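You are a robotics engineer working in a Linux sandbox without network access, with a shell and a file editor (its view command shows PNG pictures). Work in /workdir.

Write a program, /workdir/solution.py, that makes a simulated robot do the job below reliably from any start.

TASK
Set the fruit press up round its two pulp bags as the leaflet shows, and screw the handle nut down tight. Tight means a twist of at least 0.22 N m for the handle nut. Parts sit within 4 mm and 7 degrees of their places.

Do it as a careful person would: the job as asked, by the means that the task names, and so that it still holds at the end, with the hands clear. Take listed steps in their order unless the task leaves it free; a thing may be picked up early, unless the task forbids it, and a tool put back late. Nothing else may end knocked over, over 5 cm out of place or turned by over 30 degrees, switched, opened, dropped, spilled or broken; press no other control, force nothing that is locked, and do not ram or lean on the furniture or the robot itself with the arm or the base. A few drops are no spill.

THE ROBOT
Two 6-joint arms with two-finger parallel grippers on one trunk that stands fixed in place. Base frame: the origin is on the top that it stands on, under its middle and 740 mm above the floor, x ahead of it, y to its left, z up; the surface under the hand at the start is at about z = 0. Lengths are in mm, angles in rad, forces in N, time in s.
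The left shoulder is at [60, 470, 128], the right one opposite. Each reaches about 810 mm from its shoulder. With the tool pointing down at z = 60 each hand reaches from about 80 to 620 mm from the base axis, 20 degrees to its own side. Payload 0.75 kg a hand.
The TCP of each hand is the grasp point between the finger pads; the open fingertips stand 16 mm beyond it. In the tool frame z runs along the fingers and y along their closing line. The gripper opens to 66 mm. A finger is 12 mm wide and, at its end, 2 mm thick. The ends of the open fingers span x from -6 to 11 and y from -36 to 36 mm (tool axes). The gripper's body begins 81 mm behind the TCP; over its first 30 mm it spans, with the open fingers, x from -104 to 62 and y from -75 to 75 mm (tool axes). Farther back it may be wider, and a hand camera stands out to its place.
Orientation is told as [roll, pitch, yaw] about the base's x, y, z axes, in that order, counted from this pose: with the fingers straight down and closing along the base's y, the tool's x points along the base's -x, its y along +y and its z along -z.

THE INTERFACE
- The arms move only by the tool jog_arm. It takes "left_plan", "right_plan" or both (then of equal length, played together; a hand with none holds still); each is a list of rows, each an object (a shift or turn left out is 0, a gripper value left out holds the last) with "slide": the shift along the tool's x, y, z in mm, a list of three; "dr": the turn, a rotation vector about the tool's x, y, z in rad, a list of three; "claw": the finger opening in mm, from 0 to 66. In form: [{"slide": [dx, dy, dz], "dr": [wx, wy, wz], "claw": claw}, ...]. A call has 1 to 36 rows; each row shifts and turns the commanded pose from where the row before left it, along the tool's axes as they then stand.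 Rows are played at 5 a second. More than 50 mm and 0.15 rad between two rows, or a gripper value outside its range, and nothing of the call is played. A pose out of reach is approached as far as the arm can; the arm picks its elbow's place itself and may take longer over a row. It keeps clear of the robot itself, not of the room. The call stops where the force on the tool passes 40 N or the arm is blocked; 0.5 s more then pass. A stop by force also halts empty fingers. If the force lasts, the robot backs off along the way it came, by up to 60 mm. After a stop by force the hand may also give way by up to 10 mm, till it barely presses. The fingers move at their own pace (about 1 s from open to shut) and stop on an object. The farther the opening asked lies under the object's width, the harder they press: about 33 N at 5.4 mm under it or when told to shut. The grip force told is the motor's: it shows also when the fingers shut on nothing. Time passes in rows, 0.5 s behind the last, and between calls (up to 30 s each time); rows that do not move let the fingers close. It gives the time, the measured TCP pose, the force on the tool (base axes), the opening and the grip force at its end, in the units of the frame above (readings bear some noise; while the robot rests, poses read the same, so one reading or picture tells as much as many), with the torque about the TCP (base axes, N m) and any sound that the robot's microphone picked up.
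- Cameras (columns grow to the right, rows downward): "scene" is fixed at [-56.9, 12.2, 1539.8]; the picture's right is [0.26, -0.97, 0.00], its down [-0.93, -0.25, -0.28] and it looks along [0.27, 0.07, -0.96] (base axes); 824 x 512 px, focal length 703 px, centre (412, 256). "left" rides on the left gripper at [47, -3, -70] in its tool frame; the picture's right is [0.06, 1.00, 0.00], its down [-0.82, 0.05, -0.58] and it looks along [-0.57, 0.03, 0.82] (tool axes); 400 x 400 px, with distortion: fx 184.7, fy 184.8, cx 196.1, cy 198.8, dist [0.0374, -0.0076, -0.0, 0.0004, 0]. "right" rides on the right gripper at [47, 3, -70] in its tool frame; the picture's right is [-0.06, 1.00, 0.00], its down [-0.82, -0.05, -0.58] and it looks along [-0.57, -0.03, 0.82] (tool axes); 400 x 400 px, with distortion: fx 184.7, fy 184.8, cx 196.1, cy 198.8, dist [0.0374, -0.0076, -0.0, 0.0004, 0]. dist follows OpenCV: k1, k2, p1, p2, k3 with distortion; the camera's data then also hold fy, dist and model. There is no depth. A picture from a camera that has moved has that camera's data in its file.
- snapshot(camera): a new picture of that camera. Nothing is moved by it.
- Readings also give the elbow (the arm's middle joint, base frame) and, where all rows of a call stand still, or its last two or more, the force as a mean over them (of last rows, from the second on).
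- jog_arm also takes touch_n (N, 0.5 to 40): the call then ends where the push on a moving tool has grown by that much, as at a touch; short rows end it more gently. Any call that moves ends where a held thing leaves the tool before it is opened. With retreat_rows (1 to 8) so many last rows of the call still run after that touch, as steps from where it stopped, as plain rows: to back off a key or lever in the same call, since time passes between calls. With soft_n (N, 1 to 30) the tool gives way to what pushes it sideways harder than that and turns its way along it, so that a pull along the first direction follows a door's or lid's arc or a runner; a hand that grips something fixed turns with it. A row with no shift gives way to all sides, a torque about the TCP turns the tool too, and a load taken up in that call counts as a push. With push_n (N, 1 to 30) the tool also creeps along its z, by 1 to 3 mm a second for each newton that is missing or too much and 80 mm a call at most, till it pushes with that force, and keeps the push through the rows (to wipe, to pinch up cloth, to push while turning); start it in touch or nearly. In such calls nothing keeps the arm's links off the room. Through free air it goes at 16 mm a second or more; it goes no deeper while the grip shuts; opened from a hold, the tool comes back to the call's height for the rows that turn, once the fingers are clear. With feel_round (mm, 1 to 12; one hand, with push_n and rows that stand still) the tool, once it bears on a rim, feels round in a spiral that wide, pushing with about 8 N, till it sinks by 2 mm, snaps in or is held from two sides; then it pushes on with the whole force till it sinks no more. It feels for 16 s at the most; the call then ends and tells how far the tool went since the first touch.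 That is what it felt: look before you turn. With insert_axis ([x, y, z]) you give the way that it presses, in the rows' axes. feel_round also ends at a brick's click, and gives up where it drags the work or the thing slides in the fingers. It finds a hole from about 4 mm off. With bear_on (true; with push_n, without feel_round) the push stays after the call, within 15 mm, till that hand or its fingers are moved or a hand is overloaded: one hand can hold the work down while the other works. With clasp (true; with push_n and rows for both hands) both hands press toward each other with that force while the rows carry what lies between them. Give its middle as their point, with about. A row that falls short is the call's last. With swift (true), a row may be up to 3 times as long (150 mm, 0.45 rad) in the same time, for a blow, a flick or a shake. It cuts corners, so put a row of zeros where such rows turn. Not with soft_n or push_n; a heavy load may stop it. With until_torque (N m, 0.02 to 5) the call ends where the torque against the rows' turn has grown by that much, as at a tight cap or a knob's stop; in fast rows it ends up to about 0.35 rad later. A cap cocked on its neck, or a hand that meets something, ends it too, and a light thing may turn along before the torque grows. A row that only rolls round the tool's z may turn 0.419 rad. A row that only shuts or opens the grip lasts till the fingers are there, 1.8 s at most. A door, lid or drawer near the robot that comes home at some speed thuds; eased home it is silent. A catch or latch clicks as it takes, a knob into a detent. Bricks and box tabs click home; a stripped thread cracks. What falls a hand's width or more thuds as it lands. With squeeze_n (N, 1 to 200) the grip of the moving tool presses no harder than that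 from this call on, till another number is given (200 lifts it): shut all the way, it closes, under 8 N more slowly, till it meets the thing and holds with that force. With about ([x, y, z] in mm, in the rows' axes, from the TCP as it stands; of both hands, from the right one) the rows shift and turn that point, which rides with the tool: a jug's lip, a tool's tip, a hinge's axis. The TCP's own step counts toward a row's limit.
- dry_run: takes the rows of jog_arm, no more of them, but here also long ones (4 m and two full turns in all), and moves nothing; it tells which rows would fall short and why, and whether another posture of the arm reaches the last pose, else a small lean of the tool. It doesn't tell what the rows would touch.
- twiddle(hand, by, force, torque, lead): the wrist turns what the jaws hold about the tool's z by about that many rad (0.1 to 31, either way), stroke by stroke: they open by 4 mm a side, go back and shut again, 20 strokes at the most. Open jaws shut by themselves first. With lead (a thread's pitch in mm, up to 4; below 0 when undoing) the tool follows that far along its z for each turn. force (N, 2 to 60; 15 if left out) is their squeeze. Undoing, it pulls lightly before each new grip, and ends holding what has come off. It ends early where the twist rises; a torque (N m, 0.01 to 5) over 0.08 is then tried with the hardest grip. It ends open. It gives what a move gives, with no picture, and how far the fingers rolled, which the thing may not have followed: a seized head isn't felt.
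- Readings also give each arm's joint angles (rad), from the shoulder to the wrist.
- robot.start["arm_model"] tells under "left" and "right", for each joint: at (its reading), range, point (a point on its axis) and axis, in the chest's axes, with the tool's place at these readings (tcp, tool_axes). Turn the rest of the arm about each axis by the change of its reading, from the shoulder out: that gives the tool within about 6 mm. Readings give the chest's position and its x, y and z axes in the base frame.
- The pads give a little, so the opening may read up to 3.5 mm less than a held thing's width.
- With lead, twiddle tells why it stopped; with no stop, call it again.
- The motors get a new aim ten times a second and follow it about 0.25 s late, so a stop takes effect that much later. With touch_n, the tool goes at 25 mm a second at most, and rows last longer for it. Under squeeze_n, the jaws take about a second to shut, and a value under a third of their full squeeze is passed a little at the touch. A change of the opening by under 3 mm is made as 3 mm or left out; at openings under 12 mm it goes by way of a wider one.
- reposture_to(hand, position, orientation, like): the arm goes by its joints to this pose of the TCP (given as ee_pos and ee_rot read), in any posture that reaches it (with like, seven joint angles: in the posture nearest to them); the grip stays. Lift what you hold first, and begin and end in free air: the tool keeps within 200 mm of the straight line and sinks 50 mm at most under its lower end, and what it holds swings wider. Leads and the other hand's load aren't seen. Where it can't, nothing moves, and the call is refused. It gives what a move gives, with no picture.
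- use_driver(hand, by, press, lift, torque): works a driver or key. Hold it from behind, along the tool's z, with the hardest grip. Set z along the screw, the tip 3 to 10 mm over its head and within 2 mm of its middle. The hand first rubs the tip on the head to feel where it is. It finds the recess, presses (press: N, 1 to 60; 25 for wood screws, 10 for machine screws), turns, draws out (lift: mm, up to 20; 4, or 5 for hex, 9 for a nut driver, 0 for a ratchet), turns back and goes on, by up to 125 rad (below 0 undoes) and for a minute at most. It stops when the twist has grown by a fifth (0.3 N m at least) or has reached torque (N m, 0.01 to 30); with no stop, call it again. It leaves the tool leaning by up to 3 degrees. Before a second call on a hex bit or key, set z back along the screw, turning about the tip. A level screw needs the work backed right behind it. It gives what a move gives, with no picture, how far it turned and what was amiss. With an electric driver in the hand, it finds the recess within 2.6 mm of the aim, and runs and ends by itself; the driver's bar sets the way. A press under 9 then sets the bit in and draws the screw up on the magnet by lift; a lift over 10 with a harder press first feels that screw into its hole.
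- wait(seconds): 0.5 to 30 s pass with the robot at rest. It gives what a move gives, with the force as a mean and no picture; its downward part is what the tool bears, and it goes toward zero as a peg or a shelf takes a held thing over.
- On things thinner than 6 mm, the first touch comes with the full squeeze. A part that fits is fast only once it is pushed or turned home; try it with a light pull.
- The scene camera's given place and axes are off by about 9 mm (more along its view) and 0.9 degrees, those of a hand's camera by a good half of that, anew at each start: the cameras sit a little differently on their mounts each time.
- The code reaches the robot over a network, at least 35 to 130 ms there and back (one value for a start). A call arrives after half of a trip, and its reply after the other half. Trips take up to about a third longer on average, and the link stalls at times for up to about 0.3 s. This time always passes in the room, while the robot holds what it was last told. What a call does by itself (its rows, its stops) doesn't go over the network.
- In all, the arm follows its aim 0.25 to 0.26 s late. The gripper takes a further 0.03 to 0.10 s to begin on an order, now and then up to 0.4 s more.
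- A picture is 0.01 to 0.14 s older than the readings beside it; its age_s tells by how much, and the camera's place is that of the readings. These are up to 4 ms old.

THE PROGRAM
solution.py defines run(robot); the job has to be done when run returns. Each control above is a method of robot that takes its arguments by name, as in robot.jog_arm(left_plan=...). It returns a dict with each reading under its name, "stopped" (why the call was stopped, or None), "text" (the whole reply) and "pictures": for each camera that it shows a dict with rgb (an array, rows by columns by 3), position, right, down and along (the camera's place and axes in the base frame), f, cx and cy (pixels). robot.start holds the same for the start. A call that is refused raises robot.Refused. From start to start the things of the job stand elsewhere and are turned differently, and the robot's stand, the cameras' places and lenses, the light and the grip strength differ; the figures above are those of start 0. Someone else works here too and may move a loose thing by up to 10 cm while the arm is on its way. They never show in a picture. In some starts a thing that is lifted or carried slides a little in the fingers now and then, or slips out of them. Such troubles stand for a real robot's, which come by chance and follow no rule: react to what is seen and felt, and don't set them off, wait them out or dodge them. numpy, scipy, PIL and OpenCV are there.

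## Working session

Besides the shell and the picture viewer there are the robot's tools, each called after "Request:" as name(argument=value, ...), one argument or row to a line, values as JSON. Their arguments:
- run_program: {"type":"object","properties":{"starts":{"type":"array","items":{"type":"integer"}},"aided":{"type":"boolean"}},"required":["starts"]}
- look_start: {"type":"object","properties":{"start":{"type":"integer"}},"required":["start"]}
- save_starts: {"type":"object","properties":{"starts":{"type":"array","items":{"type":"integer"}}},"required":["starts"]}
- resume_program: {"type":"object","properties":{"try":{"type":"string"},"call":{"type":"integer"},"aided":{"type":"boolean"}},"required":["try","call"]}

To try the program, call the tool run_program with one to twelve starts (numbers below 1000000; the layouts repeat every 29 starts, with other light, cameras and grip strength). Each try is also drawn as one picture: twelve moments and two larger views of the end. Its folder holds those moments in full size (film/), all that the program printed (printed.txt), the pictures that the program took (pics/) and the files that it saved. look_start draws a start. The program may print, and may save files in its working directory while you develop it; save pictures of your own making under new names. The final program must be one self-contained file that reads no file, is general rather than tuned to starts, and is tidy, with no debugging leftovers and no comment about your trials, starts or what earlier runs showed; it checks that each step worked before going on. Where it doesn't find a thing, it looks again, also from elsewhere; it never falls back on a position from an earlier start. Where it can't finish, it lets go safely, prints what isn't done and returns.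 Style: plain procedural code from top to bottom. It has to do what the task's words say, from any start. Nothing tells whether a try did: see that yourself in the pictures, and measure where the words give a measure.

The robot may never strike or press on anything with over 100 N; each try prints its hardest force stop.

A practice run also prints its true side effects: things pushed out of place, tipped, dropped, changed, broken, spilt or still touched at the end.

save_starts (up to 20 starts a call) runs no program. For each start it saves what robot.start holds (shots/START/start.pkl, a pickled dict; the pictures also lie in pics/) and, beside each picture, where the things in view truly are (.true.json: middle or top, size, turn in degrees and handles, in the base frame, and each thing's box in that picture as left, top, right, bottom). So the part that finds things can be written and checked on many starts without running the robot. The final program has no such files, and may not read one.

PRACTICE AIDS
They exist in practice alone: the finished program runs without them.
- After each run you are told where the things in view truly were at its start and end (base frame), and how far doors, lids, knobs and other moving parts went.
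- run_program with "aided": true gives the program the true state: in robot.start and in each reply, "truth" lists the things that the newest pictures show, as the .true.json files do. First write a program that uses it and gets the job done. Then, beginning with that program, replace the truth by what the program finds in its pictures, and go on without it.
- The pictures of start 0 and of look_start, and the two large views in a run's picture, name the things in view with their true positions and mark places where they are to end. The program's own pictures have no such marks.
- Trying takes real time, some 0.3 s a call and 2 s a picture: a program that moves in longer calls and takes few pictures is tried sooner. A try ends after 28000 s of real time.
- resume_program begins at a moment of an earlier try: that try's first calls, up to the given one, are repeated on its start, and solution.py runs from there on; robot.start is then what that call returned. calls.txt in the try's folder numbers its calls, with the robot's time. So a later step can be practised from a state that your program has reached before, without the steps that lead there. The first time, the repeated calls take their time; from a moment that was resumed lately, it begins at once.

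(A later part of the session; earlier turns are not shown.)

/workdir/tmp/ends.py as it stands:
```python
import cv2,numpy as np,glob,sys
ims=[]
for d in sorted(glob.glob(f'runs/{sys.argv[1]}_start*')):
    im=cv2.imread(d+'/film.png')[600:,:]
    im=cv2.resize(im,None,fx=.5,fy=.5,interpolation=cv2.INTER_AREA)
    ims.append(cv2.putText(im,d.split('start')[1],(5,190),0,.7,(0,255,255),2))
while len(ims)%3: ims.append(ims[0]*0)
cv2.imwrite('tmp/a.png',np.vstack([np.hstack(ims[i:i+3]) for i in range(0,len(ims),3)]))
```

Request:
run_program(
  starts=[140,141,142,143,144,145,146,147,148,149,150,151],
  aided=false,
)

```text
start 140: the program ran to its end; ended at 1959 s after 1012 calls; force stops 0; side effects: none; picture: runs/045_start140/film.png
truly, at the start (base frame, mm): press base middle [383.0, 109.0, 124.0], turned -86.0 degrees; cage floor middle [325.0, 325.0, 12.0], turned -90.0 degrees; oak stave middle [684.0, 250.0, 60.0], turned 14.0 degrees; oak stave middle [661.0, 200.0, 60.0], turned -122.0 degrees; oak stave middle [590.0, 302.0, 60.0], turned -53.0 degrees; oak stave middle [168.0, 319.0, 60.0], turned -76.0 degrees; oak stave middle [553.0, 606.0, 60.0], turned 91.0 degrees; oak stave middle [634.0, 552.0, 60.0], turned -129.0 degrees; oak stave middle [435.0, 282.0, 60.0], turned -86.0 degrees; oak stave middle [485.0, 589.0, 60.0], turned 23.0 degrees; cage hoop middle [303.0, 587.0, 9.0], turned 96.0 degrees; pulp bag middle [525.0, -142.0, 46.0], turned 94.0 degrees; half-moon board middle [393.0, -100.0, 20.0], turned -98.0 degrees; press block middle [603.0, 136.0, 17.0], turned 94.0 degrees; pulp bag middle [556.0, -285.0, 46.0], turned -89.0 degrees; half-moon board middle [425.0, -278.0, 20.0], turned -75.0 degrees
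truly, at the end (base frame, mm): press base middle [383.0, 108.0, 124.0], turned -86.0 degrees; cage floor middle [388.0, 109.0, 62.0], turned -86.0 degrees; oak stave middle [345.0, 59.0, 116.0], turned 139.0 degrees; oak stave middle [438.0, 65.0, 116.0], turned -132.0 degrees; oak stave middle [384.0, 174.0, 116.0], turned 4.0 degrees; oak stave middle [393.0, 43.0, 116.0], turned -177.0 degrees; oak stave middle [338.0, 153.0, 116.0], turned 49.0 degrees; oak stave middle [322.0, 104.0, 116.0], turned 94.0 degrees; oak stave middle [454.0, 113.0, 116.0], turned -87.0 degrees; oak stave middle [432.0, 159.0, 116.0], turned -41.0 degrees; cage hoop middle [388.0, 110.0, 159.0], turned -87.0 degrees; pulp bag middle [356.0, 109.0, 102.0], turned 95.0 degrees; half-moon board middle [418.0, 111.0, 168.0], turned -86.0 degrees; press block middle [387.0, 134.0, 181.0], turned 94.0 degrees; half-moon board middle [359.0, 107.0, 168.0], turned 94.0 degrees; press block middle [391.0, 83.0, 181.0], turned -87.0 degrees
Mishap: a block is no longer as it was.
The press is set up and its nut is tight: the motors tell a twist of 0.50 N m.

start 141: the program ran to its end; ended at 1580 s after 820 calls; force stops 0; side effects: none; picture: runs/045_start141/film.png
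truly, at the start (base frame, mm): press base middle [345.0, -50.0, 124.0], turned -90.0 degrees; cage floor middle [232.0, 180.0, 12.0], turned 20.0 degrees; oak stave middle [572.0, 392.0, 60.0], turned 2.0 degrees; oak stave middle [597.0, 46.0, 60.0], turned 33.0 degrees; oak stave middle [538.0, 182.0, 60.0], turned -12.0 degrees; oak stave middle [511.0, -3.0, 60.0], turned 99.0 degrees; oak stave middle [644.0, 118.0, 60.0], turned -126.0 degrees; oak stave middle [625.0, 264.0, 60.0], turned 51.0 degrees; oak stave middle [509.0, 469.0, 60.0], turned -132.0 degrees; oak stave middle [653.0, 36.0, 60.0], turned 108.0 degrees; cage hoop middle [276.0, 422.0, 9.0], turned -101.0 degrees; pulp bag middle [503.0, -293.0, 46.0], turned -68.0 degrees; half-moon board middle [85.0, -101.0, 20.0], turned 91.0 degrees; press block middle [246.0, -230.0, 17.0], turned -24.0 degrees; pulp bag middle [509.0, -457.0, 46.0], turned -121.0 degrees; half-moon board middle [363.0, -270.0, 20.0], turned 84.0 degrees
truly, at the end (base frame, mm): press base middle [345.0, -50.0, 124.0], turned -90.0 degrees; cage floor middle [350.0, -50.0, 62.0], turned 90.0 degrees; oak stave middle [397.0, -4.0, 116.0], turned -45.0 degrees; oak stave middle [284.0, -51.0, 116.0], turned 89.0 degrees; oak stave middle [416.0, -50.0, 116.0], turned -89.0 degrees; oak stave middle [303.0, -97.0, 116.0], turned 135.0 degrees; oak stave middle [303.0, -3.0, 116.0], turned 44.0 degrees; oak stave middle [350.0, -117.0, 116.0], turned -180.0 degrees; oak stave middle [350.0, 16.0, 116.0], turned 0.0 degrees; oak stave middle [397.0, -97.0, 116.0], turned -135.0 degrees; cage hoop middle [350.0, -51.0, 159.0], turned 90.0 degrees; half-moon board middle [320.0, -51.0, 168.0], turned 89.0 degrees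; press block middle [351.0, -26.0, 181.0], turned -90.0 degrees; half-moon board middle [380.0, -52.0, 168.0], turned -91.0 degrees; press block middle [350.0, -78.0, 181.0], turned 90.0 degrees; bridge piece middle [351.0, -51.0, 209.0], turned -90.0 degrees
Mishap: the grip on a stave missed.
The press is set up and its nut is tight: the motors tell a twist of 0.45 N m.

start 142: the program ran to its end; ended at 1533 s after 810 calls; force stops 0; side effects: none; picture: runs/045_start142/film.png
truly, at the start (base frame, mm): press base middle [408.0, 100.0, 124.0], turned -90.0 degrees; cage floor middle [325.0, 325.0, 12.0], turned -90.0 degrees; oak stave middle [716.0, 403.0, 60.0], turned -110.0 degrees; oak stave middle [681.0, 322.0, 60.0], turned -30.0 degrees; oak stave middle [152.0, 160.0, 60.0], turned -171.0 degrees; oak stave middle [465.0, 243.0, 60.0], turned 174.0 degrees; oak stave middle [471.0, 637.0, 60.0], turned -60.0 degrees; oak stave middle [615.0, 316.0, 60.0], turned 88.0 degrees; oak stave middle [603.0, 188.0, 60.0], turned 142.0 degrees; oak stave middle [583.0, 102.0, 60.0], turned 165.0 degrees; cage hoop middle [322.0, 560.0, 9.0], turned -23.0 degrees; pulp bag middle [681.0, 137.0, 46.0], turned -64.0 degrees; half-moon board middle [452.0, -122.0, 20.0], turned -88.0 degrees; press block middle [448.0, -276.0, 17.0], turned 11.0 degrees; pulp bag middle [553.0, -93.0, 46.0], turned -124.0 degrees; half-moon board middle [311.0, -129.0, 20.0], turned 170.0 degrees
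truly, at the end (base frame, mm): press base middle [408.0, 100.0, 124.0], turned -90.0 degrees; cage floor middle [414.0, 101.0, 62.0], turned -90.0 degrees; oak stave middle [367.0, 54.0, 116.0], turned 136.0 degrees; oak stave middle [461.0, 147.0, 116.0], turned -45.0 degrees; oak stave middle [480.0, 100.0, 116.0], turned -90.0 degrees; oak stave middle [347.0, 100.0, 116.0], turned 90.0 degrees; oak stave middle [413.0, 34.0, 116.0], turned -180.0 degrees; oak stave middle [414.0, 167.0, 116.0], turned 0.0 degrees; oak stave middle [367.0, 148.0, 116.0], turned 45.0 degrees; oak stave middle [460.0, 54.0, 116.0], turned -135.0 degrees; cage hoop middle [413.0, 101.0, 159.0], turned 89.0 degrees; pulp bag middle [381.0, 100.0, 102.0], turned 90.0 degrees; half-moon board middle [442.0, 101.0, 168.0], turned -91.0 degrees; press block middle [413.0, 77.0, 181.0], turned 89.0 degrees; pulp bag middle [444.0, 100.0, 102.0], turned -90.0 degrees; half-moon board middle [383.0, 102.0, 168.0], turned 89.0 degrees
The press is set up and its nut is tight: the motors tell a twist of 0.46 N m.

start 143: the program ran to its end; ended at 1593 s after 842 calls; force stops 0; side effects: none; picture: runs/045_start143/film.png
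truly, at the start (base frame, mm): press base middle [395.0, 100.0, 124.0], turned -90.0 degrees; cage floor middle [303.0, 353.0, 12.0], turned 1.0 degrees; oak stave middle [631.0, 590.0, 60.0], turned -174.0 degrees; oak stave middle [562.0, 164.0, 60.0], turned 118.0 degrees; oak stave middle [377.0, 543.0, 60.0], turned -147.0 degrees; oak stave middle [702.0, 316.0, 60.0], turned -134.0 degrees; oak stave middle [642.0, 357.0, 60.0], turned -116.0 degrees; oak stave middle [689.0, 194.0, 60.0], turned 11.0 degrees; oak stave middle [582.0, 511.0, 60.0], turned 126.0 degrees; oak stave middle [614.0, 303.0, 60.0], turned -10.0 degrees; cage hoop middle [242.0, 596.0, 9.0], turned 95.0 degrees; pulp bag middle [315.0, -363.0, 46.0], turned 84.0 degrees; half-moon board middle [517.0, -119.0, 20.0], turned -104.0 degrees; press block middle [582.0, 47.0, 17.0], turned -10.0 degrees; pulp bag middle [547.0, -299.0, 46.0], turned 154.0 degrees; half-moon board middle [409.0, -157.0, 20.0], turned -69.0 degrees
truly, at the end (base frame, mm): press base middle [395.0, 100.0, 124.0], turned -90.0 degrees; cage floor middle [401.0, 101.0, 62.0], turned -90.0 degrees; oak stave middle [353.0, 54.0, 116.0], turned 135.0 degrees; oak stave middle [353.0, 148.0, 116.0], turned 45.0 degrees; oak stave middle [447.0, 147.0, 116.0], turned -45.0 degrees; oak stave middle [447.0, 54.0, 116.0], turned -135.0 degrees; oak stave middle [401.0, 34.0, 116.0], turned 179.0 degrees; oak stave middle [467.0, 100.0, 116.0], turned -91.0 degrees; oak stave middle [334.0, 100.0, 116.0], turned 90.0 degrees; oak stave middle [400.0, 167.0, 116.0], turned 0.0 degrees; cage hoop middle [401.0, 101.0, 159.0], turned 89.0 degrees; pulp bag middle [370.0, 101.0, 102.0], turned 89.0 degrees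; half-moon board middle [370.0, 101.0, 168.0], turned 91.0 degrees; press block middle [401.0, 74.0, 181.0], turned -90.0 degrees; pulp bag middle [431.0, 100.0, 102.0], turned -90.0 degrees; half-moon board middle [429.0, 101.0, 168.0], turned -89.0 degrees
Mishap: a board is no longer as it was.
The press is set up and its nut is tight: the motors tell a twist of 0.55 N m.

start 144: the program ran to its end; ended at 1460 s after 775 calls; force stops 0; side effects: none; picture: runs/045_start144/film.png
truly, at the start (base frame, mm): press base middle [391.0, 46.0, 124.0], turned -90.0 degrees; cage floor middle [346.0, 268.0, 12.0], turned -84.0 degrees; oak stave middle [677.0, 427.0, 60.0], turned -133.0 degrees; oak stave middle [168.0, 201.0, 60.0], turned -93.0 degrees; oak stave middle [589.0, 43.0, 60.0], turned -159.0 degrees; oak stave middle [640.0, 482.0, 60.0], turned -173.0 degrees; oak stave middle [645.0, 224.0, 60.0], turned 46.0 degrees; oak stave middle [549.0, 580.0, 60.0], turned -164.0 degrees; oak stave middle [709.0, 249.0, 60.0], turned -82.0 degrees; oak stave middle [477.0, 574.0, 60.0], turned -98.0 degrees; cage hoop middle [322.0, 491.0, 9.0], turned 142.0 degrees; pulp bag middle [521.0, -137.0, 46.0], turned -100.0 degrees; half-moon board middle [431.0, -180.0, 20.0], turned -96.0 degrees; press block middle [326.0, -182.0, 17.0], turned -27.0 degrees; pulp bag middle [522.0, -288.0, 46.0], turned 0.0 degrees; half-moon board middle [394.0, -363.0, 20.0], turned -91.0 degrees
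truly, at the end (base frame, mm): press base middle [391.0, 46.0, 124.0], turned -90.0 degrees; cage floor middle [396.0, 46.0, 62.0], turned -91.0 degrees; oak stave middle [395.0, -20.0, 116.0], turned 178.0 degrees; oak stave middle [463.0, 45.0, 116.0], turned -90.0 degrees; oak stave middle [443.0, -1.0, 116.0], turned -136.0 degrees; oak stave middle [351.0, 94.0, 116.0], turned 44.0 degrees; oak stave middle [397.0, 113.0, 116.0], turned 0.0 degrees; oak stave middle [330.0, 47.0, 116.0], turned 90.0 degrees; oak stave middle [444.0, 92.0, 116.0], turned -45.0 degrees; oak stave middle [349.0, 0.0, 116.0], turned 135.0 degrees; cage hoop middle [397.0, 47.0, 159.0], turned -90.0 degrees; half-moon board middle [366.0, 46.0, 168.0], turned 89.0 degrees; press block middle [396.0, 20.0, 181.0], turned -90.0 degrees; pulp bag middle [366.0, 48.0, 102.0], turned 90.0 degrees; half-moon board middle [425.0, 46.0, 168.0], turned -90.0 degrees; press block middle [396.0, 72.0, 181.0], turned -90.0 degrees
The press is set up and its nut is tight: the motors tell a twist of 0.43 N m.

start 145: the program ran to its end; ended at 6528 s after 2378 calls; force stops 2, the hardest at 40 N; side effects: press block on the floor; picture: runs/045_start145/film.png
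truly, at the start (base frame, mm): press base middle [388.0, 102.0, 124.0], turned -90.0 degrees; cage floor middle [309.0, 337.0, 12.0], turned -83.0 degrees; oak stave middle [707.0, 420.0, 60.0], turned 126.0 degrees; oak stave middle [476.0, 435.0, 68.0], turned -90.0 degrees; oak stave middle [607.0, 202.0, 60.0], turned -5.0 degrees; oak stave middle [707.0, 319.0, 60.0], turned -151.0 degrees; oak stave middle [434.0, 396.0, 60.0], turned -124.0 degrees; oak stave middle [394.0, 621.0, 60.0], turned -55.0 degrees; oak stave middle [518.0, 596.0, 60.0], turned 67.0 degrees; oak stave middle [599.0, 381.0, 60.0], turned 113.0 degrees; cage hoop middle [242.0, 559.0, 9.0], turned -65.0 degrees; pulp bag middle [295.0, -265.0, 46.0], turned -106.0 degrees; half-moon board middle [431.0, -104.0, 20.0], turned -116.0 degrees; press block middle [553.0, -347.0, 17.0], turned 144.0 degrees; pulp bag middle [561.0, -165.0, 46.0], turned -69.0 degrees; half-moon board middle [451.0, -254.0, 20.0], turned -89.0 degrees
truly, at the end (base frame, mm): press base middle [390.0, 100.0, 124.0], turned -89.0 degrees; cage floor middle [396.0, 100.0, 62.0], turned -90.0 degrees; oak stave middle [462.0, 100.0, 116.0], turned -90.0 degrees; oak stave middle [395.0, 167.0, 116.0], turned 0.0 degrees; oak stave middle [396.0, 33.0, 116.0], turned 179.0 degrees; oak stave middle [329.0, 100.0, 116.0], turned 91.0 degrees; oak stave middle [349.0, 52.0, 116.0], turned 137.0 degrees; oak stave middle [348.0, 147.0, 116.0], turned 45.0 degrees; oak stave middle [443.0, 147.0, 116.0], turned -45.0 degrees; cage hoop middle [395.0, 100.0, 159.0], turned 91.0 degrees; pulp bag middle [364.0, 99.0, 102.0], turned 90.0 degrees; half-moon board middle [425.0, 103.0, 168.0], turned -89.0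 degrees; press block middle [396.0, 76.0, 181.0], turned 92.0 degrees; half-moon board middle [366.0, 100.0, 168.0], turned 91.0 degrees; bridge piece middle [263.0, -120.0, 11.0], turned 126.0 degrees; thrust collar middle [383.0, -281.0, 6.0], turned -86.0 degrees
Mishap: a bag slipped out of the right hand.
Mishap: a bag slipped out of the right hand.
Mishap: a bag slipped out of the right hand.
Mishap: the right arm was stopped in row 2 (right hand): the force on the tool passed its limit at 40 N (the readings are from after the stop).
Mishap: the right arm was stopped in row 2 (right hand): the force on the tool passed its limit at 40 N (the readings are from after the stop).
Mishap: the grip on a block missed.
Mishap: a bag is no longer as it was.
Mishap: a stave slipped out of the left hand.
Mishap: a stave does not sit right.
Mishap: a board slipped out of the right hand.
Mishap: a block is not to be found or not to be reached.
Mishap: a block is not to be found or not to be reached.
Mishap: a block is not to be found or not to be reached.
Mishap: a block is not to be found or not to be reached.
Mishap: a block is no longer as it was.
Mishap: the grip on a block missed.
Mishap: a block is not to be found or not to be reached.
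Mishap: the grip on a block missed.
Mishap: the grip on a block missed.
Mishap: the grip on a block missed.
Not done: placing the block, placing the plate, placing the washer, placing the nut, tightening the nut.

start 146: the program ran to its end; ended at 2361 s after 1178 calls; force stops 0; side effects: none; picture: runs/045_start146/film.png
truly, at the start (base frame, mm): press base middle [418.0, 58.0, 124.0], turned -89.0 degrees; cage floor middle [321.0, 285.0, 12.0], turned -91.0 degrees; oak stave middle [638.0, 475.0, 60.0], turned -79.0 degrees; oak stave middle [667.0, 120.0, 60.0], turned -79.0 degrees; oak stave middle [698.0, 358.0, 60.0], turned -89.0 degrees; oak stave middle [557.0, 564.0, 60.0], turned 6.0 degrees; oak stave middle [434.0, 271.0, 60.0], turned -62.0 degrees; oak stave middle [615.0, 183.0, 60.0], turned 153.0 degrees; oak stave middle [688.0, 187.0, 60.0], turned 114.0 degrees; cage hoop middle [293.0, 521.0, 9.0], turned -178.0 degrees; pulp bag middle [384.0, -337.0, 46.0], turned -72.0 degrees; half-moon board middle [394.0, -185.0, 20.0], turned -106.0 degrees; press block middle [632.0, 35.0, 17.0], turned -97.0 degrees; pulp bag middle [531.0, -130.0, 46.0], turned 42.0 degrees; half-moon board middle [239.0, -364.0, 20.0], turned -66.0 degrees; press block middle [159.0, -66.0, 17.0], turned -51.0 degrees
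truly, at the end (base frame, mm): press base middle [418.0, 58.0, 124.0], turned -89.0 degrees; cage floor middle [424.0, 57.0, 62.0], turned -89.0 degrees; oak stave middle [471.0, 12.0, 116.0], turned -134.0 degrees; oak stave middle [424.0, -9.0, 116.0], turned -179.0 degrees; oak stave middle [490.0, 58.0, 116.0], turned -89.0 degrees; oak stave middle [358.0, 57.0, 116.0], turned 91.0 degrees; oak stave middle [422.0, 124.0, 116.0], turned 1.0 degrees; oak stave middle [375.0, 104.0, 116.0], turned 45.0 degrees; oak stave middle [378.0, 10.0, 116.0], turned 136.0 degrees; cage hoop middle [423.0, 57.0, 159.0], turned -89.0 degrees; half-moon board middle [453.0, 59.0, 168.0], turned -89.0 degrees; press block middle [423.0, 33.0, 181.0], turned 91.0 degrees; pulp bag middle [393.0, 57.0, 102.0], turned 91.0 degrees; half-moon board middle [394.0, 58.0, 168.0], turned 91.0 degrees; press block middle [422.0, 84.0, 181.0], turned 90.0 degrees; bridge piece middle [423.0, 58.0, 209.0], turned -89.0 degrees
Mishap: a stave has turned in the fingers.
Mishap: a board is no longer as it was.
Mishap: a block slipped out of the left hand.
Mishap: a washer slipped out of the right hand.
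The press is set up and its nut is tight: the motors tell a twist of 0.44 N m.

start 147: the program ran to its end; ended at 1550 s after 818 calls; force stops 0; side effects: none; picture: runs/045_start147/film.png
truly, at the start (base frame, mm): press base middle [369.0, 54.0, 124.0], turned -94.0 degrees; cage floor middle [269.0, 281.0, 12.0], turned -91.0 degrees; oak stave middle [627.0, 388.0, 60.0], turned -133.0 degrees; oak stave middle [494.0, 380.0, 68.0], turned -90.0 degrees; oak stave middle [575.0, 332.0, 60.0], turned 0.0 degrees; oak stave middle [551.0, 144.0, 60.0], turned -127.0 degrees; oak stave middle [380.0, 224.0, 60.0], turned -101.0 degrees; oak stave middle [630.0, 151.0, 60.0], turned 100.0 degrees; oak stave middle [557.0, 32.0, 60.0], turned 77.0 degrees; oak stave middle [427.0, 563.0, 60.0], turned -94.0 degrees; cage hoop middle [304.0, 519.0, 9.0], turned 99.0 degrees; pulp bag middle [460.0, -197.0, 46.0], turned 16.0 degrees; half-moon board middle [305.0, -160.0, 20.0], turned -50.0 degrees; press block middle [101.0, -145.0, 17.0], turned 139.0 degrees; pulp bag middle [485.0, -326.0, 46.0], turned 74.0 degrees; half-moon board middle [319.0, -468.0, 20.0], turned 105.0 degrees
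truly, at the end (base frame, mm): press base middle [369.0, 54.0, 124.0], turned -94.0 degrees; cage floor middle [375.0, 54.0, 62.0], turned -94.0 degrees; oak stave middle [309.0, 58.0, 116.0], turned 86.0 degrees; oak stave middle [441.0, 48.0, 116.0], turned -94.0 degrees; oak stave middle [331.0, 104.0, 116.0], turned 41.0 degrees; oak stave middle [425.0, 97.0, 116.0], turned -49.0 degrees; oak stave middle [370.0, -13.0, 116.0], turned 176.0 degrees; oak stave middle [324.0, 11.0, 116.0], turned 132.0 degrees; oak stave middle [380.0, 120.0, 116.0], turned -4.0 degrees; cage hoop middle [375.0, 54.0, 159.0], turned 86.0 degrees; half-moon board middle [403.0, 51.0, 168.0], turned -95.0 degrees; press block middle [376.0, 79.0, 181.0], turned -94.0 degrees; pulp bag middle [345.0, 58.0, 102.0], turned 86.0 degrees; half-moon board middle [344.0, 55.0, 168.0], turned 85.0 degrees; press block middle [372.0, 26.0, 181.0], turned 86.0 degrees; bridge piece middle [373.0, 53.0, 209.0], turned 86.0 degrees
Mishap: the left arm finds no clear way.
The press is set up and its nut is tight: the motors tell a twist of 0.51 N m.

start 148: the program ran to its end; ended at 1403 s after 766 calls; force stops 0; side effects: none; picture: runs/045_start148/film.png
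truly, at the start (base frame, mm): press base middle [360.0, 97.0, 124.0], turned -90.0 degrees; cage floor middle [256.0, 313.0, 12.0], turned -86.0 degrees; oak stave middle [452.0, 463.0, 68.0], turned 73.0 degrees; oak stave middle [667.0, 385.0, 60.0], turned 152.0 degrees; oak stave middle [562.0, 241.0, 60.0], turned -124.0 degrees; oak stave middle [541.0, 69.0, 60.0], turned 53.0 degrees; oak stave middle [571.0, 547.0, 60.0], turned 32.0 degrees; oak stave middle [442.0, 240.0, 60.0], turned 167.0 degrees; oak stave middle [465.0, 611.0, 60.0], turned -62.0 degrees; oak stave middle [602.0, 122.0, 60.0], turned 171.0 degrees; cage hoop middle [254.0, 546.0, 9.0], turned 35.0 degrees; pulp bag middle [494.0, -165.0, 46.0], turned 108.0 degrees; half-moon board middle [130.0, -133.0, 20.0], turned 158.0 degrees; press block middle [126.0, 139.0, 17.0], turned 84.0 degrees; pulp bag middle [493.0, -340.0, 46.0], turned 132.0 degrees; half-moon board middle [359.0, -320.0, 20.0], turned 142.0 degrees
truly, at the end (base frame, mm): press base middle [360.0, 97.0, 124.0], turned -90.0 degrees; cage floor middle [366.0, 98.0, 62.0], turned -90.0 degrees; oak stave middle [366.0, 164.0, 116.0], turned 0.0 degrees; oak stave middle [300.0, 98.0, 116.0], turned 90.0 degrees; oak stave middle [366.0, 32.0, 116.0], turned 179.0 degrees; oak stave middle [414.0, 145.0, 116.0], turned -43.0 degrees; oak stave middle [433.0, 97.0, 116.0], turned -90.0 degrees; oak stave middle [319.0, 51.0, 116.0], turned 133.0 degrees; oak stave middle [412.0, 50.0, 116.0], turned -136.0 degrees; oak stave middle [320.0, 145.0, 116.0], turned 44.0 degrees; cage hoop middle [368.0, 98.0, 159.0], turned -90.0 degrees; half-moon board middle [337.0, 98.0, 168.0], turned 90.0 degrees; press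 block middle [367.0, 72.0, 181.0], turned 89.0 degrees; half-moon board middle [396.0, 98.0, 168.0], turned -89.0 degrees; press block middle [368.0, 123.0, 181.0], turned 89.0 degrees; bridge piece middle [367.0, 99.0, 209.0], turned -90.0 degrees
The press is set up and its nut is tight: the motors tell a twist of 0.55 N m.

start 149: the program ran to its end; ended at 1591 s after 853 calls; force stops 0; side effects: none; picture: runs/045_start149/film.png
truly, at the start (base frame, mm): press base middle [393.0, -15.0, 124.0], turned -89.0 degrees; cage floor middle [172.0, 200.0, 12.0], turned 1.0 degrees; oak stave middle [637.0, 464.0, 60.0], turned 44.0 degrees; oak stave middle [410.0, 317.0, 60.0], turned 164.0 degrees; oak stave middle [524.0, 533.0, 60.0], turned -87.0 degrees; oak stave middle [626.0, 203.0, 60.0], turned -99.0 degrees; oak stave middle [658.0, 264.0, 60.0], turned -53.0 degrees; oak stave middle [710.0, 292.0, 60.0], turned -50.0 degrees; oak stave middle [587.0, 145.0, 60.0], turned 99.0 degrees; oak stave middle [622.0, 76.0, 60.0], turned 6.0 degrees; cage hoop middle [259.0, 453.0, 9.0], turned 124.0 degrees; pulp bag middle [552.0, -216.0, 46.0], turned -101.0 degrees; half-moon board middle [433.0, -215.0, 20.0], turned -143.0 degrees; press block middle [137.0, -36.0, 17.0], turned -125.0 degrees; pulp bag middle [541.0, -401.0, 46.0], turned 47.0 degrees; half-moon board middle [445.0, -360.0, 20.0], turned -90.0 degrees
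truly, at the end (base frame, mm): press base middle [393.0, -15.0, 124.0], turned -89.0 degrees; cage floor middle [399.0, -14.0, 62.0], turned -89.0 degrees; oak stave middle [351.0, 33.0, 116.0], turned 45.0 degrees; oak stave middle [446.0, -60.0, 116.0], turned -135.0 degrees; oak stave middle [352.0, -62.0, 116.0], turned 136.0 degrees; oak stave middle [465.0, -14.0, 116.0], turned -89.0 degrees; oak stave middle [398.0, 52.0, 116.0], turned 1.0 degrees; oak stave middle [445.0, 33.0, 116.0], turned -44.0 degrees; oak stave middle [332.0, -15.0, 116.0], turned 90.0 degrees; oak stave middle [399.0, -81.0, 116.0], turned -179.0 degrees; cage hoop middle [398.0, -14.0, 159.0], turned -89.0 degrees; pulp bag middle [431.0, -13.0, 102.0], turned -90.0 degrees; half-moon board middle [368.0, -16.0, 168.0], turned 90.0 degrees; press block middle [398.0, 10.0, 181.0], turned 91.0 degrees; pulp bag middle [368.0, -15.0, 102.0], turned 90.0 degrees; half-moon board middle [427.0, -15.0, 168.0], turned -90.0 degrees
Mishap: a stave is no longer as it was.
The press is set up and its nut is tight: the motors tell a twist of 0.44 N m.

start 150: the program ran to its end; ended at 1543 s after 825 calls; force stops 0; side effects: none; picture: runs/045_start150/film.png
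truly, at the start (base frame, mm): press base middle [394.0, 109.0, 124.0], turned -88.0 degrees; cage floor middle [352.0, 325.0, 12.0], turned -89.0 degrees; oak stave middle [611.0, 356.0, 60.0], turned -48.0 degrees; oak stave middle [669.0, 520.0, 60.0], turned -157.0 degrees; oak stave middle [451.0, 632.0, 60.0], turned -150.0 degrees; oak stave middle [633.0, 189.0, 60.0], turned -150.0 degrees; oak stave middle [617.0, 412.0, 60.0], turned 121.0 degrees; oak stave middle [585.0, 231.0, 60.0], turned -87.0 degrees; oak stave middle [633.0, 281.0, 60.0], turned -113.0 degrees; oak stave middle [635.0, 144.0, 60.0], turned -5.0 degrees; cage hoop middle [288.0, 587.0, 9.0], turned 178.0 degrees; pulp bag middle [483.0, -57.0, 46.0], turned 9.0 degrees; half-moon board middle [120.0, -150.0, 20.0], turned 84.0 degrees; press block middle [315.0, -153.0, 17.0], turned 63.0 degrees; pulp bag middle [570.0, -243.0, 46.0], turned -96.0 degrees; half-moon board middle [387.0, -263.0, 20.0], turned -103.0 degrees
truly, at the end (base frame, mm): press base middle [395.0, 109.0, 124.0], turned -88.0 degrees; cage floor middle [399.0, 109.0, 62.0], turned 93.0 degrees; oak stave middle [466.0, 112.0, 116.0], turned -87.0 degrees; oak stave middle [355.0, 60.0, 116.0], turned 138.0 degrees; oak stave middle [333.0, 106.0, 116.0], turned 93.0 degrees; oak stave middle [350.0, 154.0, 116.0], turned 48.0 degrees; oak stave middle [402.0, 43.0, 116.0], turned -178.0 degrees; oak stave middle [444.0, 158.0, 116.0], turned -43.0 degrees; oak stave middle [397.0, 175.0, 116.0], turned 3.0 degrees; cage hoop middle [400.0, 110.0, 159.0], turned -88.0 degrees; pulp bag middle [369.0, 109.0, 102.0], turned 93.0 degrees; half-moon board middle [370.0, 108.0, 168.0], turned 92.0 degrees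; press block middle [400.0, 82.0, 181.0], turned 93.0 degrees; half-moon board middle [429.0, 109.0, 168.0], turned -89.0 degrees; press block middle [399.0, 134.0, 181.0], turned -88.0 degrees; bridge piece middle [399.0, 109.0, 209.0], turned -88.0 degrees
Mishap: a board slipped out of the right hand.
The press is set up and its nut is tight: the motors tell a twist of 0.49 N m.

start 151: the program ran to its end; ended at 2514 s after 1145 calls; force stops 0; side effects: none; picture: runs/045_start151/film.png
truly, at the start (base frame, mm): press base middle [395.0, -100.0, 124.0], turned -90.0 degrees; cage floor middle [288.0, 128.0, 12.0], turned -173.0 degrees; oak stave middle [693.0, 7.0, 60.0], turned 48.0 degrees; oak stave middle [505.0, 414.0, 60.0], turned 9.0 degrees; oak stave middle [623.0, -56.0, 60.0], turned 117.0 degrees; oak stave middle [565.0, -136.0, 60.0], turned -140.0 degrees; oak stave middle [418.0, 109.0, 60.0], turned -77.0 degrees; oak stave middle [634.0, 112.0, 60.0], turned -114.0 degrees; oak stave middle [604.0, 320.0, 60.0], turned 140.0 degrees; oak stave middle [599.0, 196.0, 60.0], turned -100.0 degrees; cage hoop middle [245.0, 370.0, 9.0], turned 30.0 degrees; pulp bag middle [546.0, -495.0, 46.0], turned 116.0 degrees; half-moon board middle [451.0, -322.0, 20.0], turned -81.0 degrees; press block middle [187.0, -52.0, 17.0], turned 172.0 degrees; pulp bag middle [344.0, -516.0, 46.0], turned 141.0 degrees; half-moon board middle [447.0, -473.0, 20.0], turned -92.0 degrees
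truly, at the end (base frame, mm): press base middle [395.0, -100.0, 124.0], turned -90.0 degrees; cage floor middle [401.0, -100.0, 62.0], turned 91.0 degrees; oak stave middle [467.0, -100.0, 116.0], turned -89.0 degrees; oak stave middle [353.0, -54.0, 116.0], turned 45.0 degrees; oak stave middle [401.0, -166.0, 116.0], turned -179.0 degrees; oak stave middle [334.0, -102.0, 116.0], turned 91.0 degrees; oak stave middle [354.0, -147.0, 116.0], turned 135.0 degrees; oak stave middle [448.0, -147.0, 116.0], turned -134.0 degrees; cage hoop middle [401.0, -100.0, 159.0], turned 89.0 degrees; half-moon board middle [431.0, -98.0, 168.0], turned -89.0 degrees; press block middle [401.0, -124.0, 181.0], turned -90.0 degrees; pulp bag middle [369.0, -100.0, 102.0], turned 88.0 degrees; half-moon board middle [371.0, -99.0, 168.0], turned 90.0 degrees; press block middle [401.0, -73.0, 181.0], turned -89.0 degrees; bridge piece middle [400.0, -99.0, 209.0], turned -90.0 degrees; thrust collar middle [400.0, -99.0, 226.0], turned -63.0 degrees
Mishap: a stave slipped out of the right hand.
Mishap: a stave is no longer as it was.
Mishap: the grip on a stave missed.
Mishap: a stave slipped out of the right hand.
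Mishap: a stave slipped out of the right hand.
Mishap: a plate slipped out of the right hand.
The press is set up and its nut is tight: the motors tell a twist of 0.40 N m.
```

```bash
cd /workdir; python tmp/ends.py 045; ls runs/045_start145; ls runs/045_start145/pics | wc -l; cat runs/045_start145/printed.txt | head -40
```

```text
calls.txt
film
film.png
pics
printed.txt
solution.py
1806
Mishap: a bag slipped out of the right hand.
Mishap: a bag slipped out of the right hand.
Mishap: a bag slipped out of the right hand.
Mishap: the right arm was stopped in row 2 (right hand): the force on the tool passed its limit at 40 N (the readings are from after the stop).
Mishap: the right arm was stopped in row 2 (right hand): the force on the tool passed its limit at 40 N (the readings are from after the stop).
Mishap: the grip on a block missed.
Mishap: a bag is no longer as it was.
Mishap: a stave slipped out of the left hand.
Mishap: a stave does not sit right.
Mishap: a board slipped out of the right hand.
Mishap: a block is not to be found or not to be reached.
Mishap: a block is not to be found or not to be reached.
Mishap: a block is not to be found or not to be reached.
Mishap: a block is not to be found or not to be reached.
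Mishap: a block is no longer as it was.
Mishap: the grip on a block missed.
Mishap: a block is not to be found or not to be reached.
Mishap: the grip on a block missed.
Mishap: the grip on a block missed.
Mishap: the grip on a block missed.
Not done: placing the block, placing the plate, placing the washer, placing the nut, tightening the nut.
```

View /workdir/tmp/a.png

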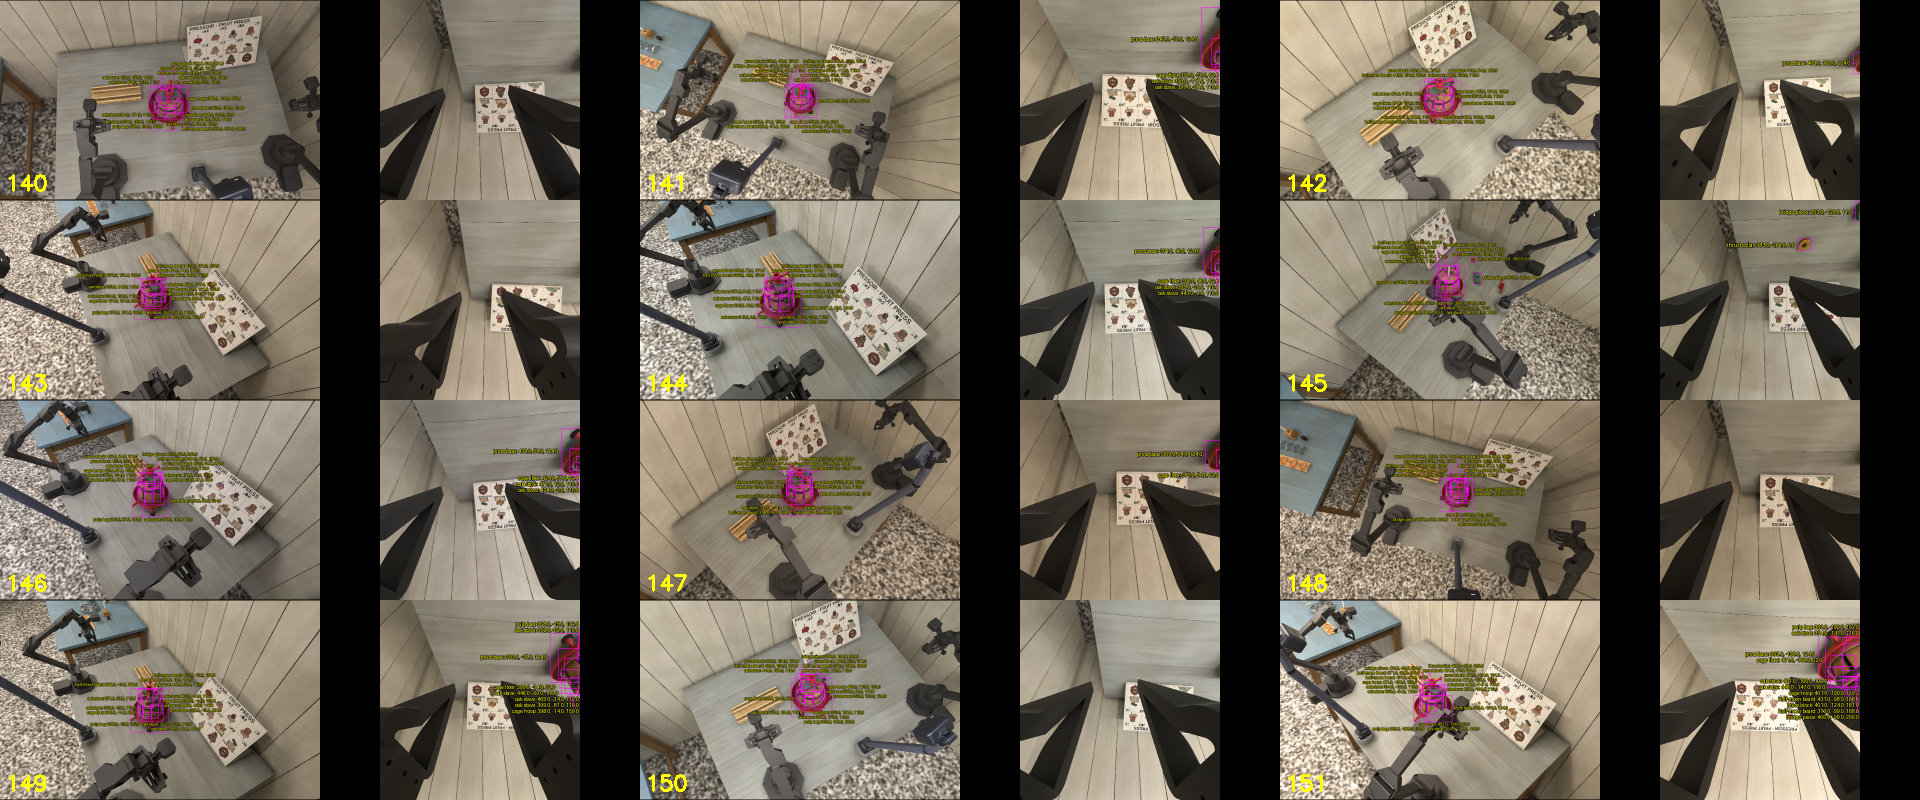

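View /workdir/runs/045_start145/film.png

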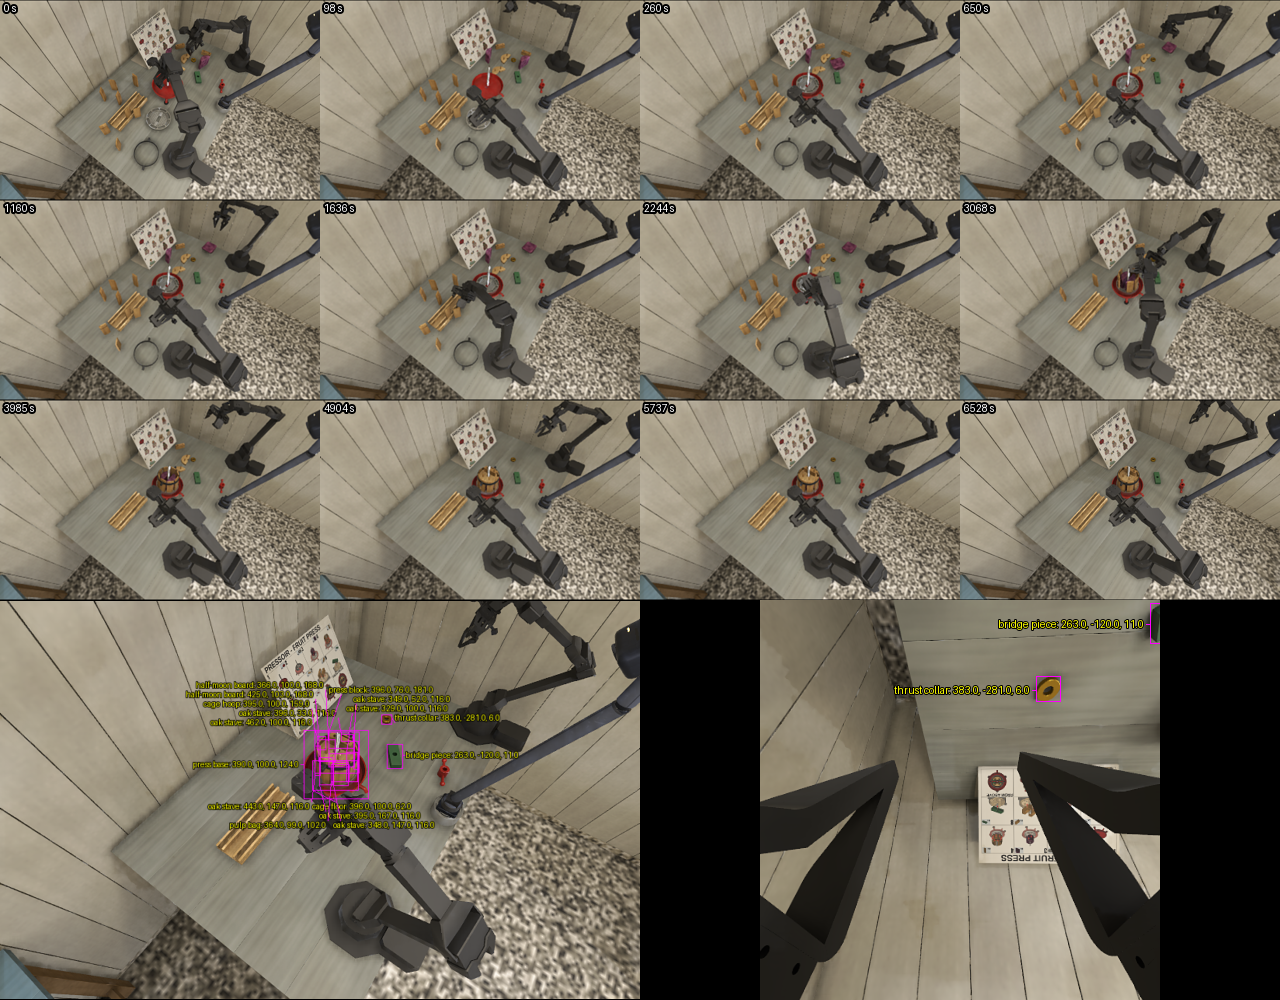

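```bash
cd /workdir && head -5 runs/045_start145/calls.txt; grep -n -i "stopped\|left the tool\|thud\|slip" runs/045_start145/calls.txt | head -40; ls runs/045_start145/pics | head; ls runs/045_start145/film; cat tmp/ends.py
```

```text
1 2.6 s jog_arm
2 4.8 s jog_arm
3 8.0 s jog_arm
4 8.9 s jog_arm
5 15.5 s jog_arm
000_left.json
000_left.png
000_right.json
000_right.png
000_scene.json
000_scene.png
008_left.json
008_left.png
010_left.json
010_left.png
00_0s.png
01_98s.png
02_260s.png
03_650s.png
04_1160s.png
05_1636s.png
06_2244s.png
07_3068s.png
08_3985s.png
09_4904s.png
10_5737s.png
11_6528s.png
import cv2,numpy as np,glob,sys
ims=[]
for d in sorted(glob.glob(f'runs/{sys.argv[1]}_start*')):
    im=cv2.imread(d+'/film.png')[600:,:]
    im=cv2.resize(im,None,fx=.5,fy=.5,interpolation=cv2.INTER_AREA)
    ims.append(cv2.putText(im,d.split('start')[1],(5,190),0,.7,(0,255,255),2))
while len(ims)%3: ims.append(ims[0]*0)
cv2.imwrite('tmp/a.png',np.vstack([np.hstack(ims[i:i+3]) for i in range(0,len(ims),3)]))
```

```bash
cd /workdir && cat > tmp/lastpics.py <<'E'
import sys,glob,os,cv2,numpy as np
b=sys.argv[1]
tiles=[]
for r in sorted(glob.glob(f'runs/{b}_start*')):
    ps=sorted([p for p in glob.glob(r+'/pics/*.png') if 'scene' not in p], key=lambda p:int(os.path.basename(p).split('_')[0]))
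    im=cv2.imread(ps[-1]); im=cv2.resize(im,(480,480),interpolation=cv2.INTER_CUBIC)
    cv2.putText(im,r.split('start')[1]+' '+os.path.basename(ps[-1]),(5,20),0,0.6,(0,255,255),2)
    tiles.append(im)
while len(tiles)%4: tiles.append(tiles[0]*0)
cv2.imwrite('tmp/b.png',np.vstack([np.hstack(tiles[i:i+4]) for i in range(0,len(tiles),4)]))
E
python tmp/lastpics.py 045
```

```text
(no output)
```

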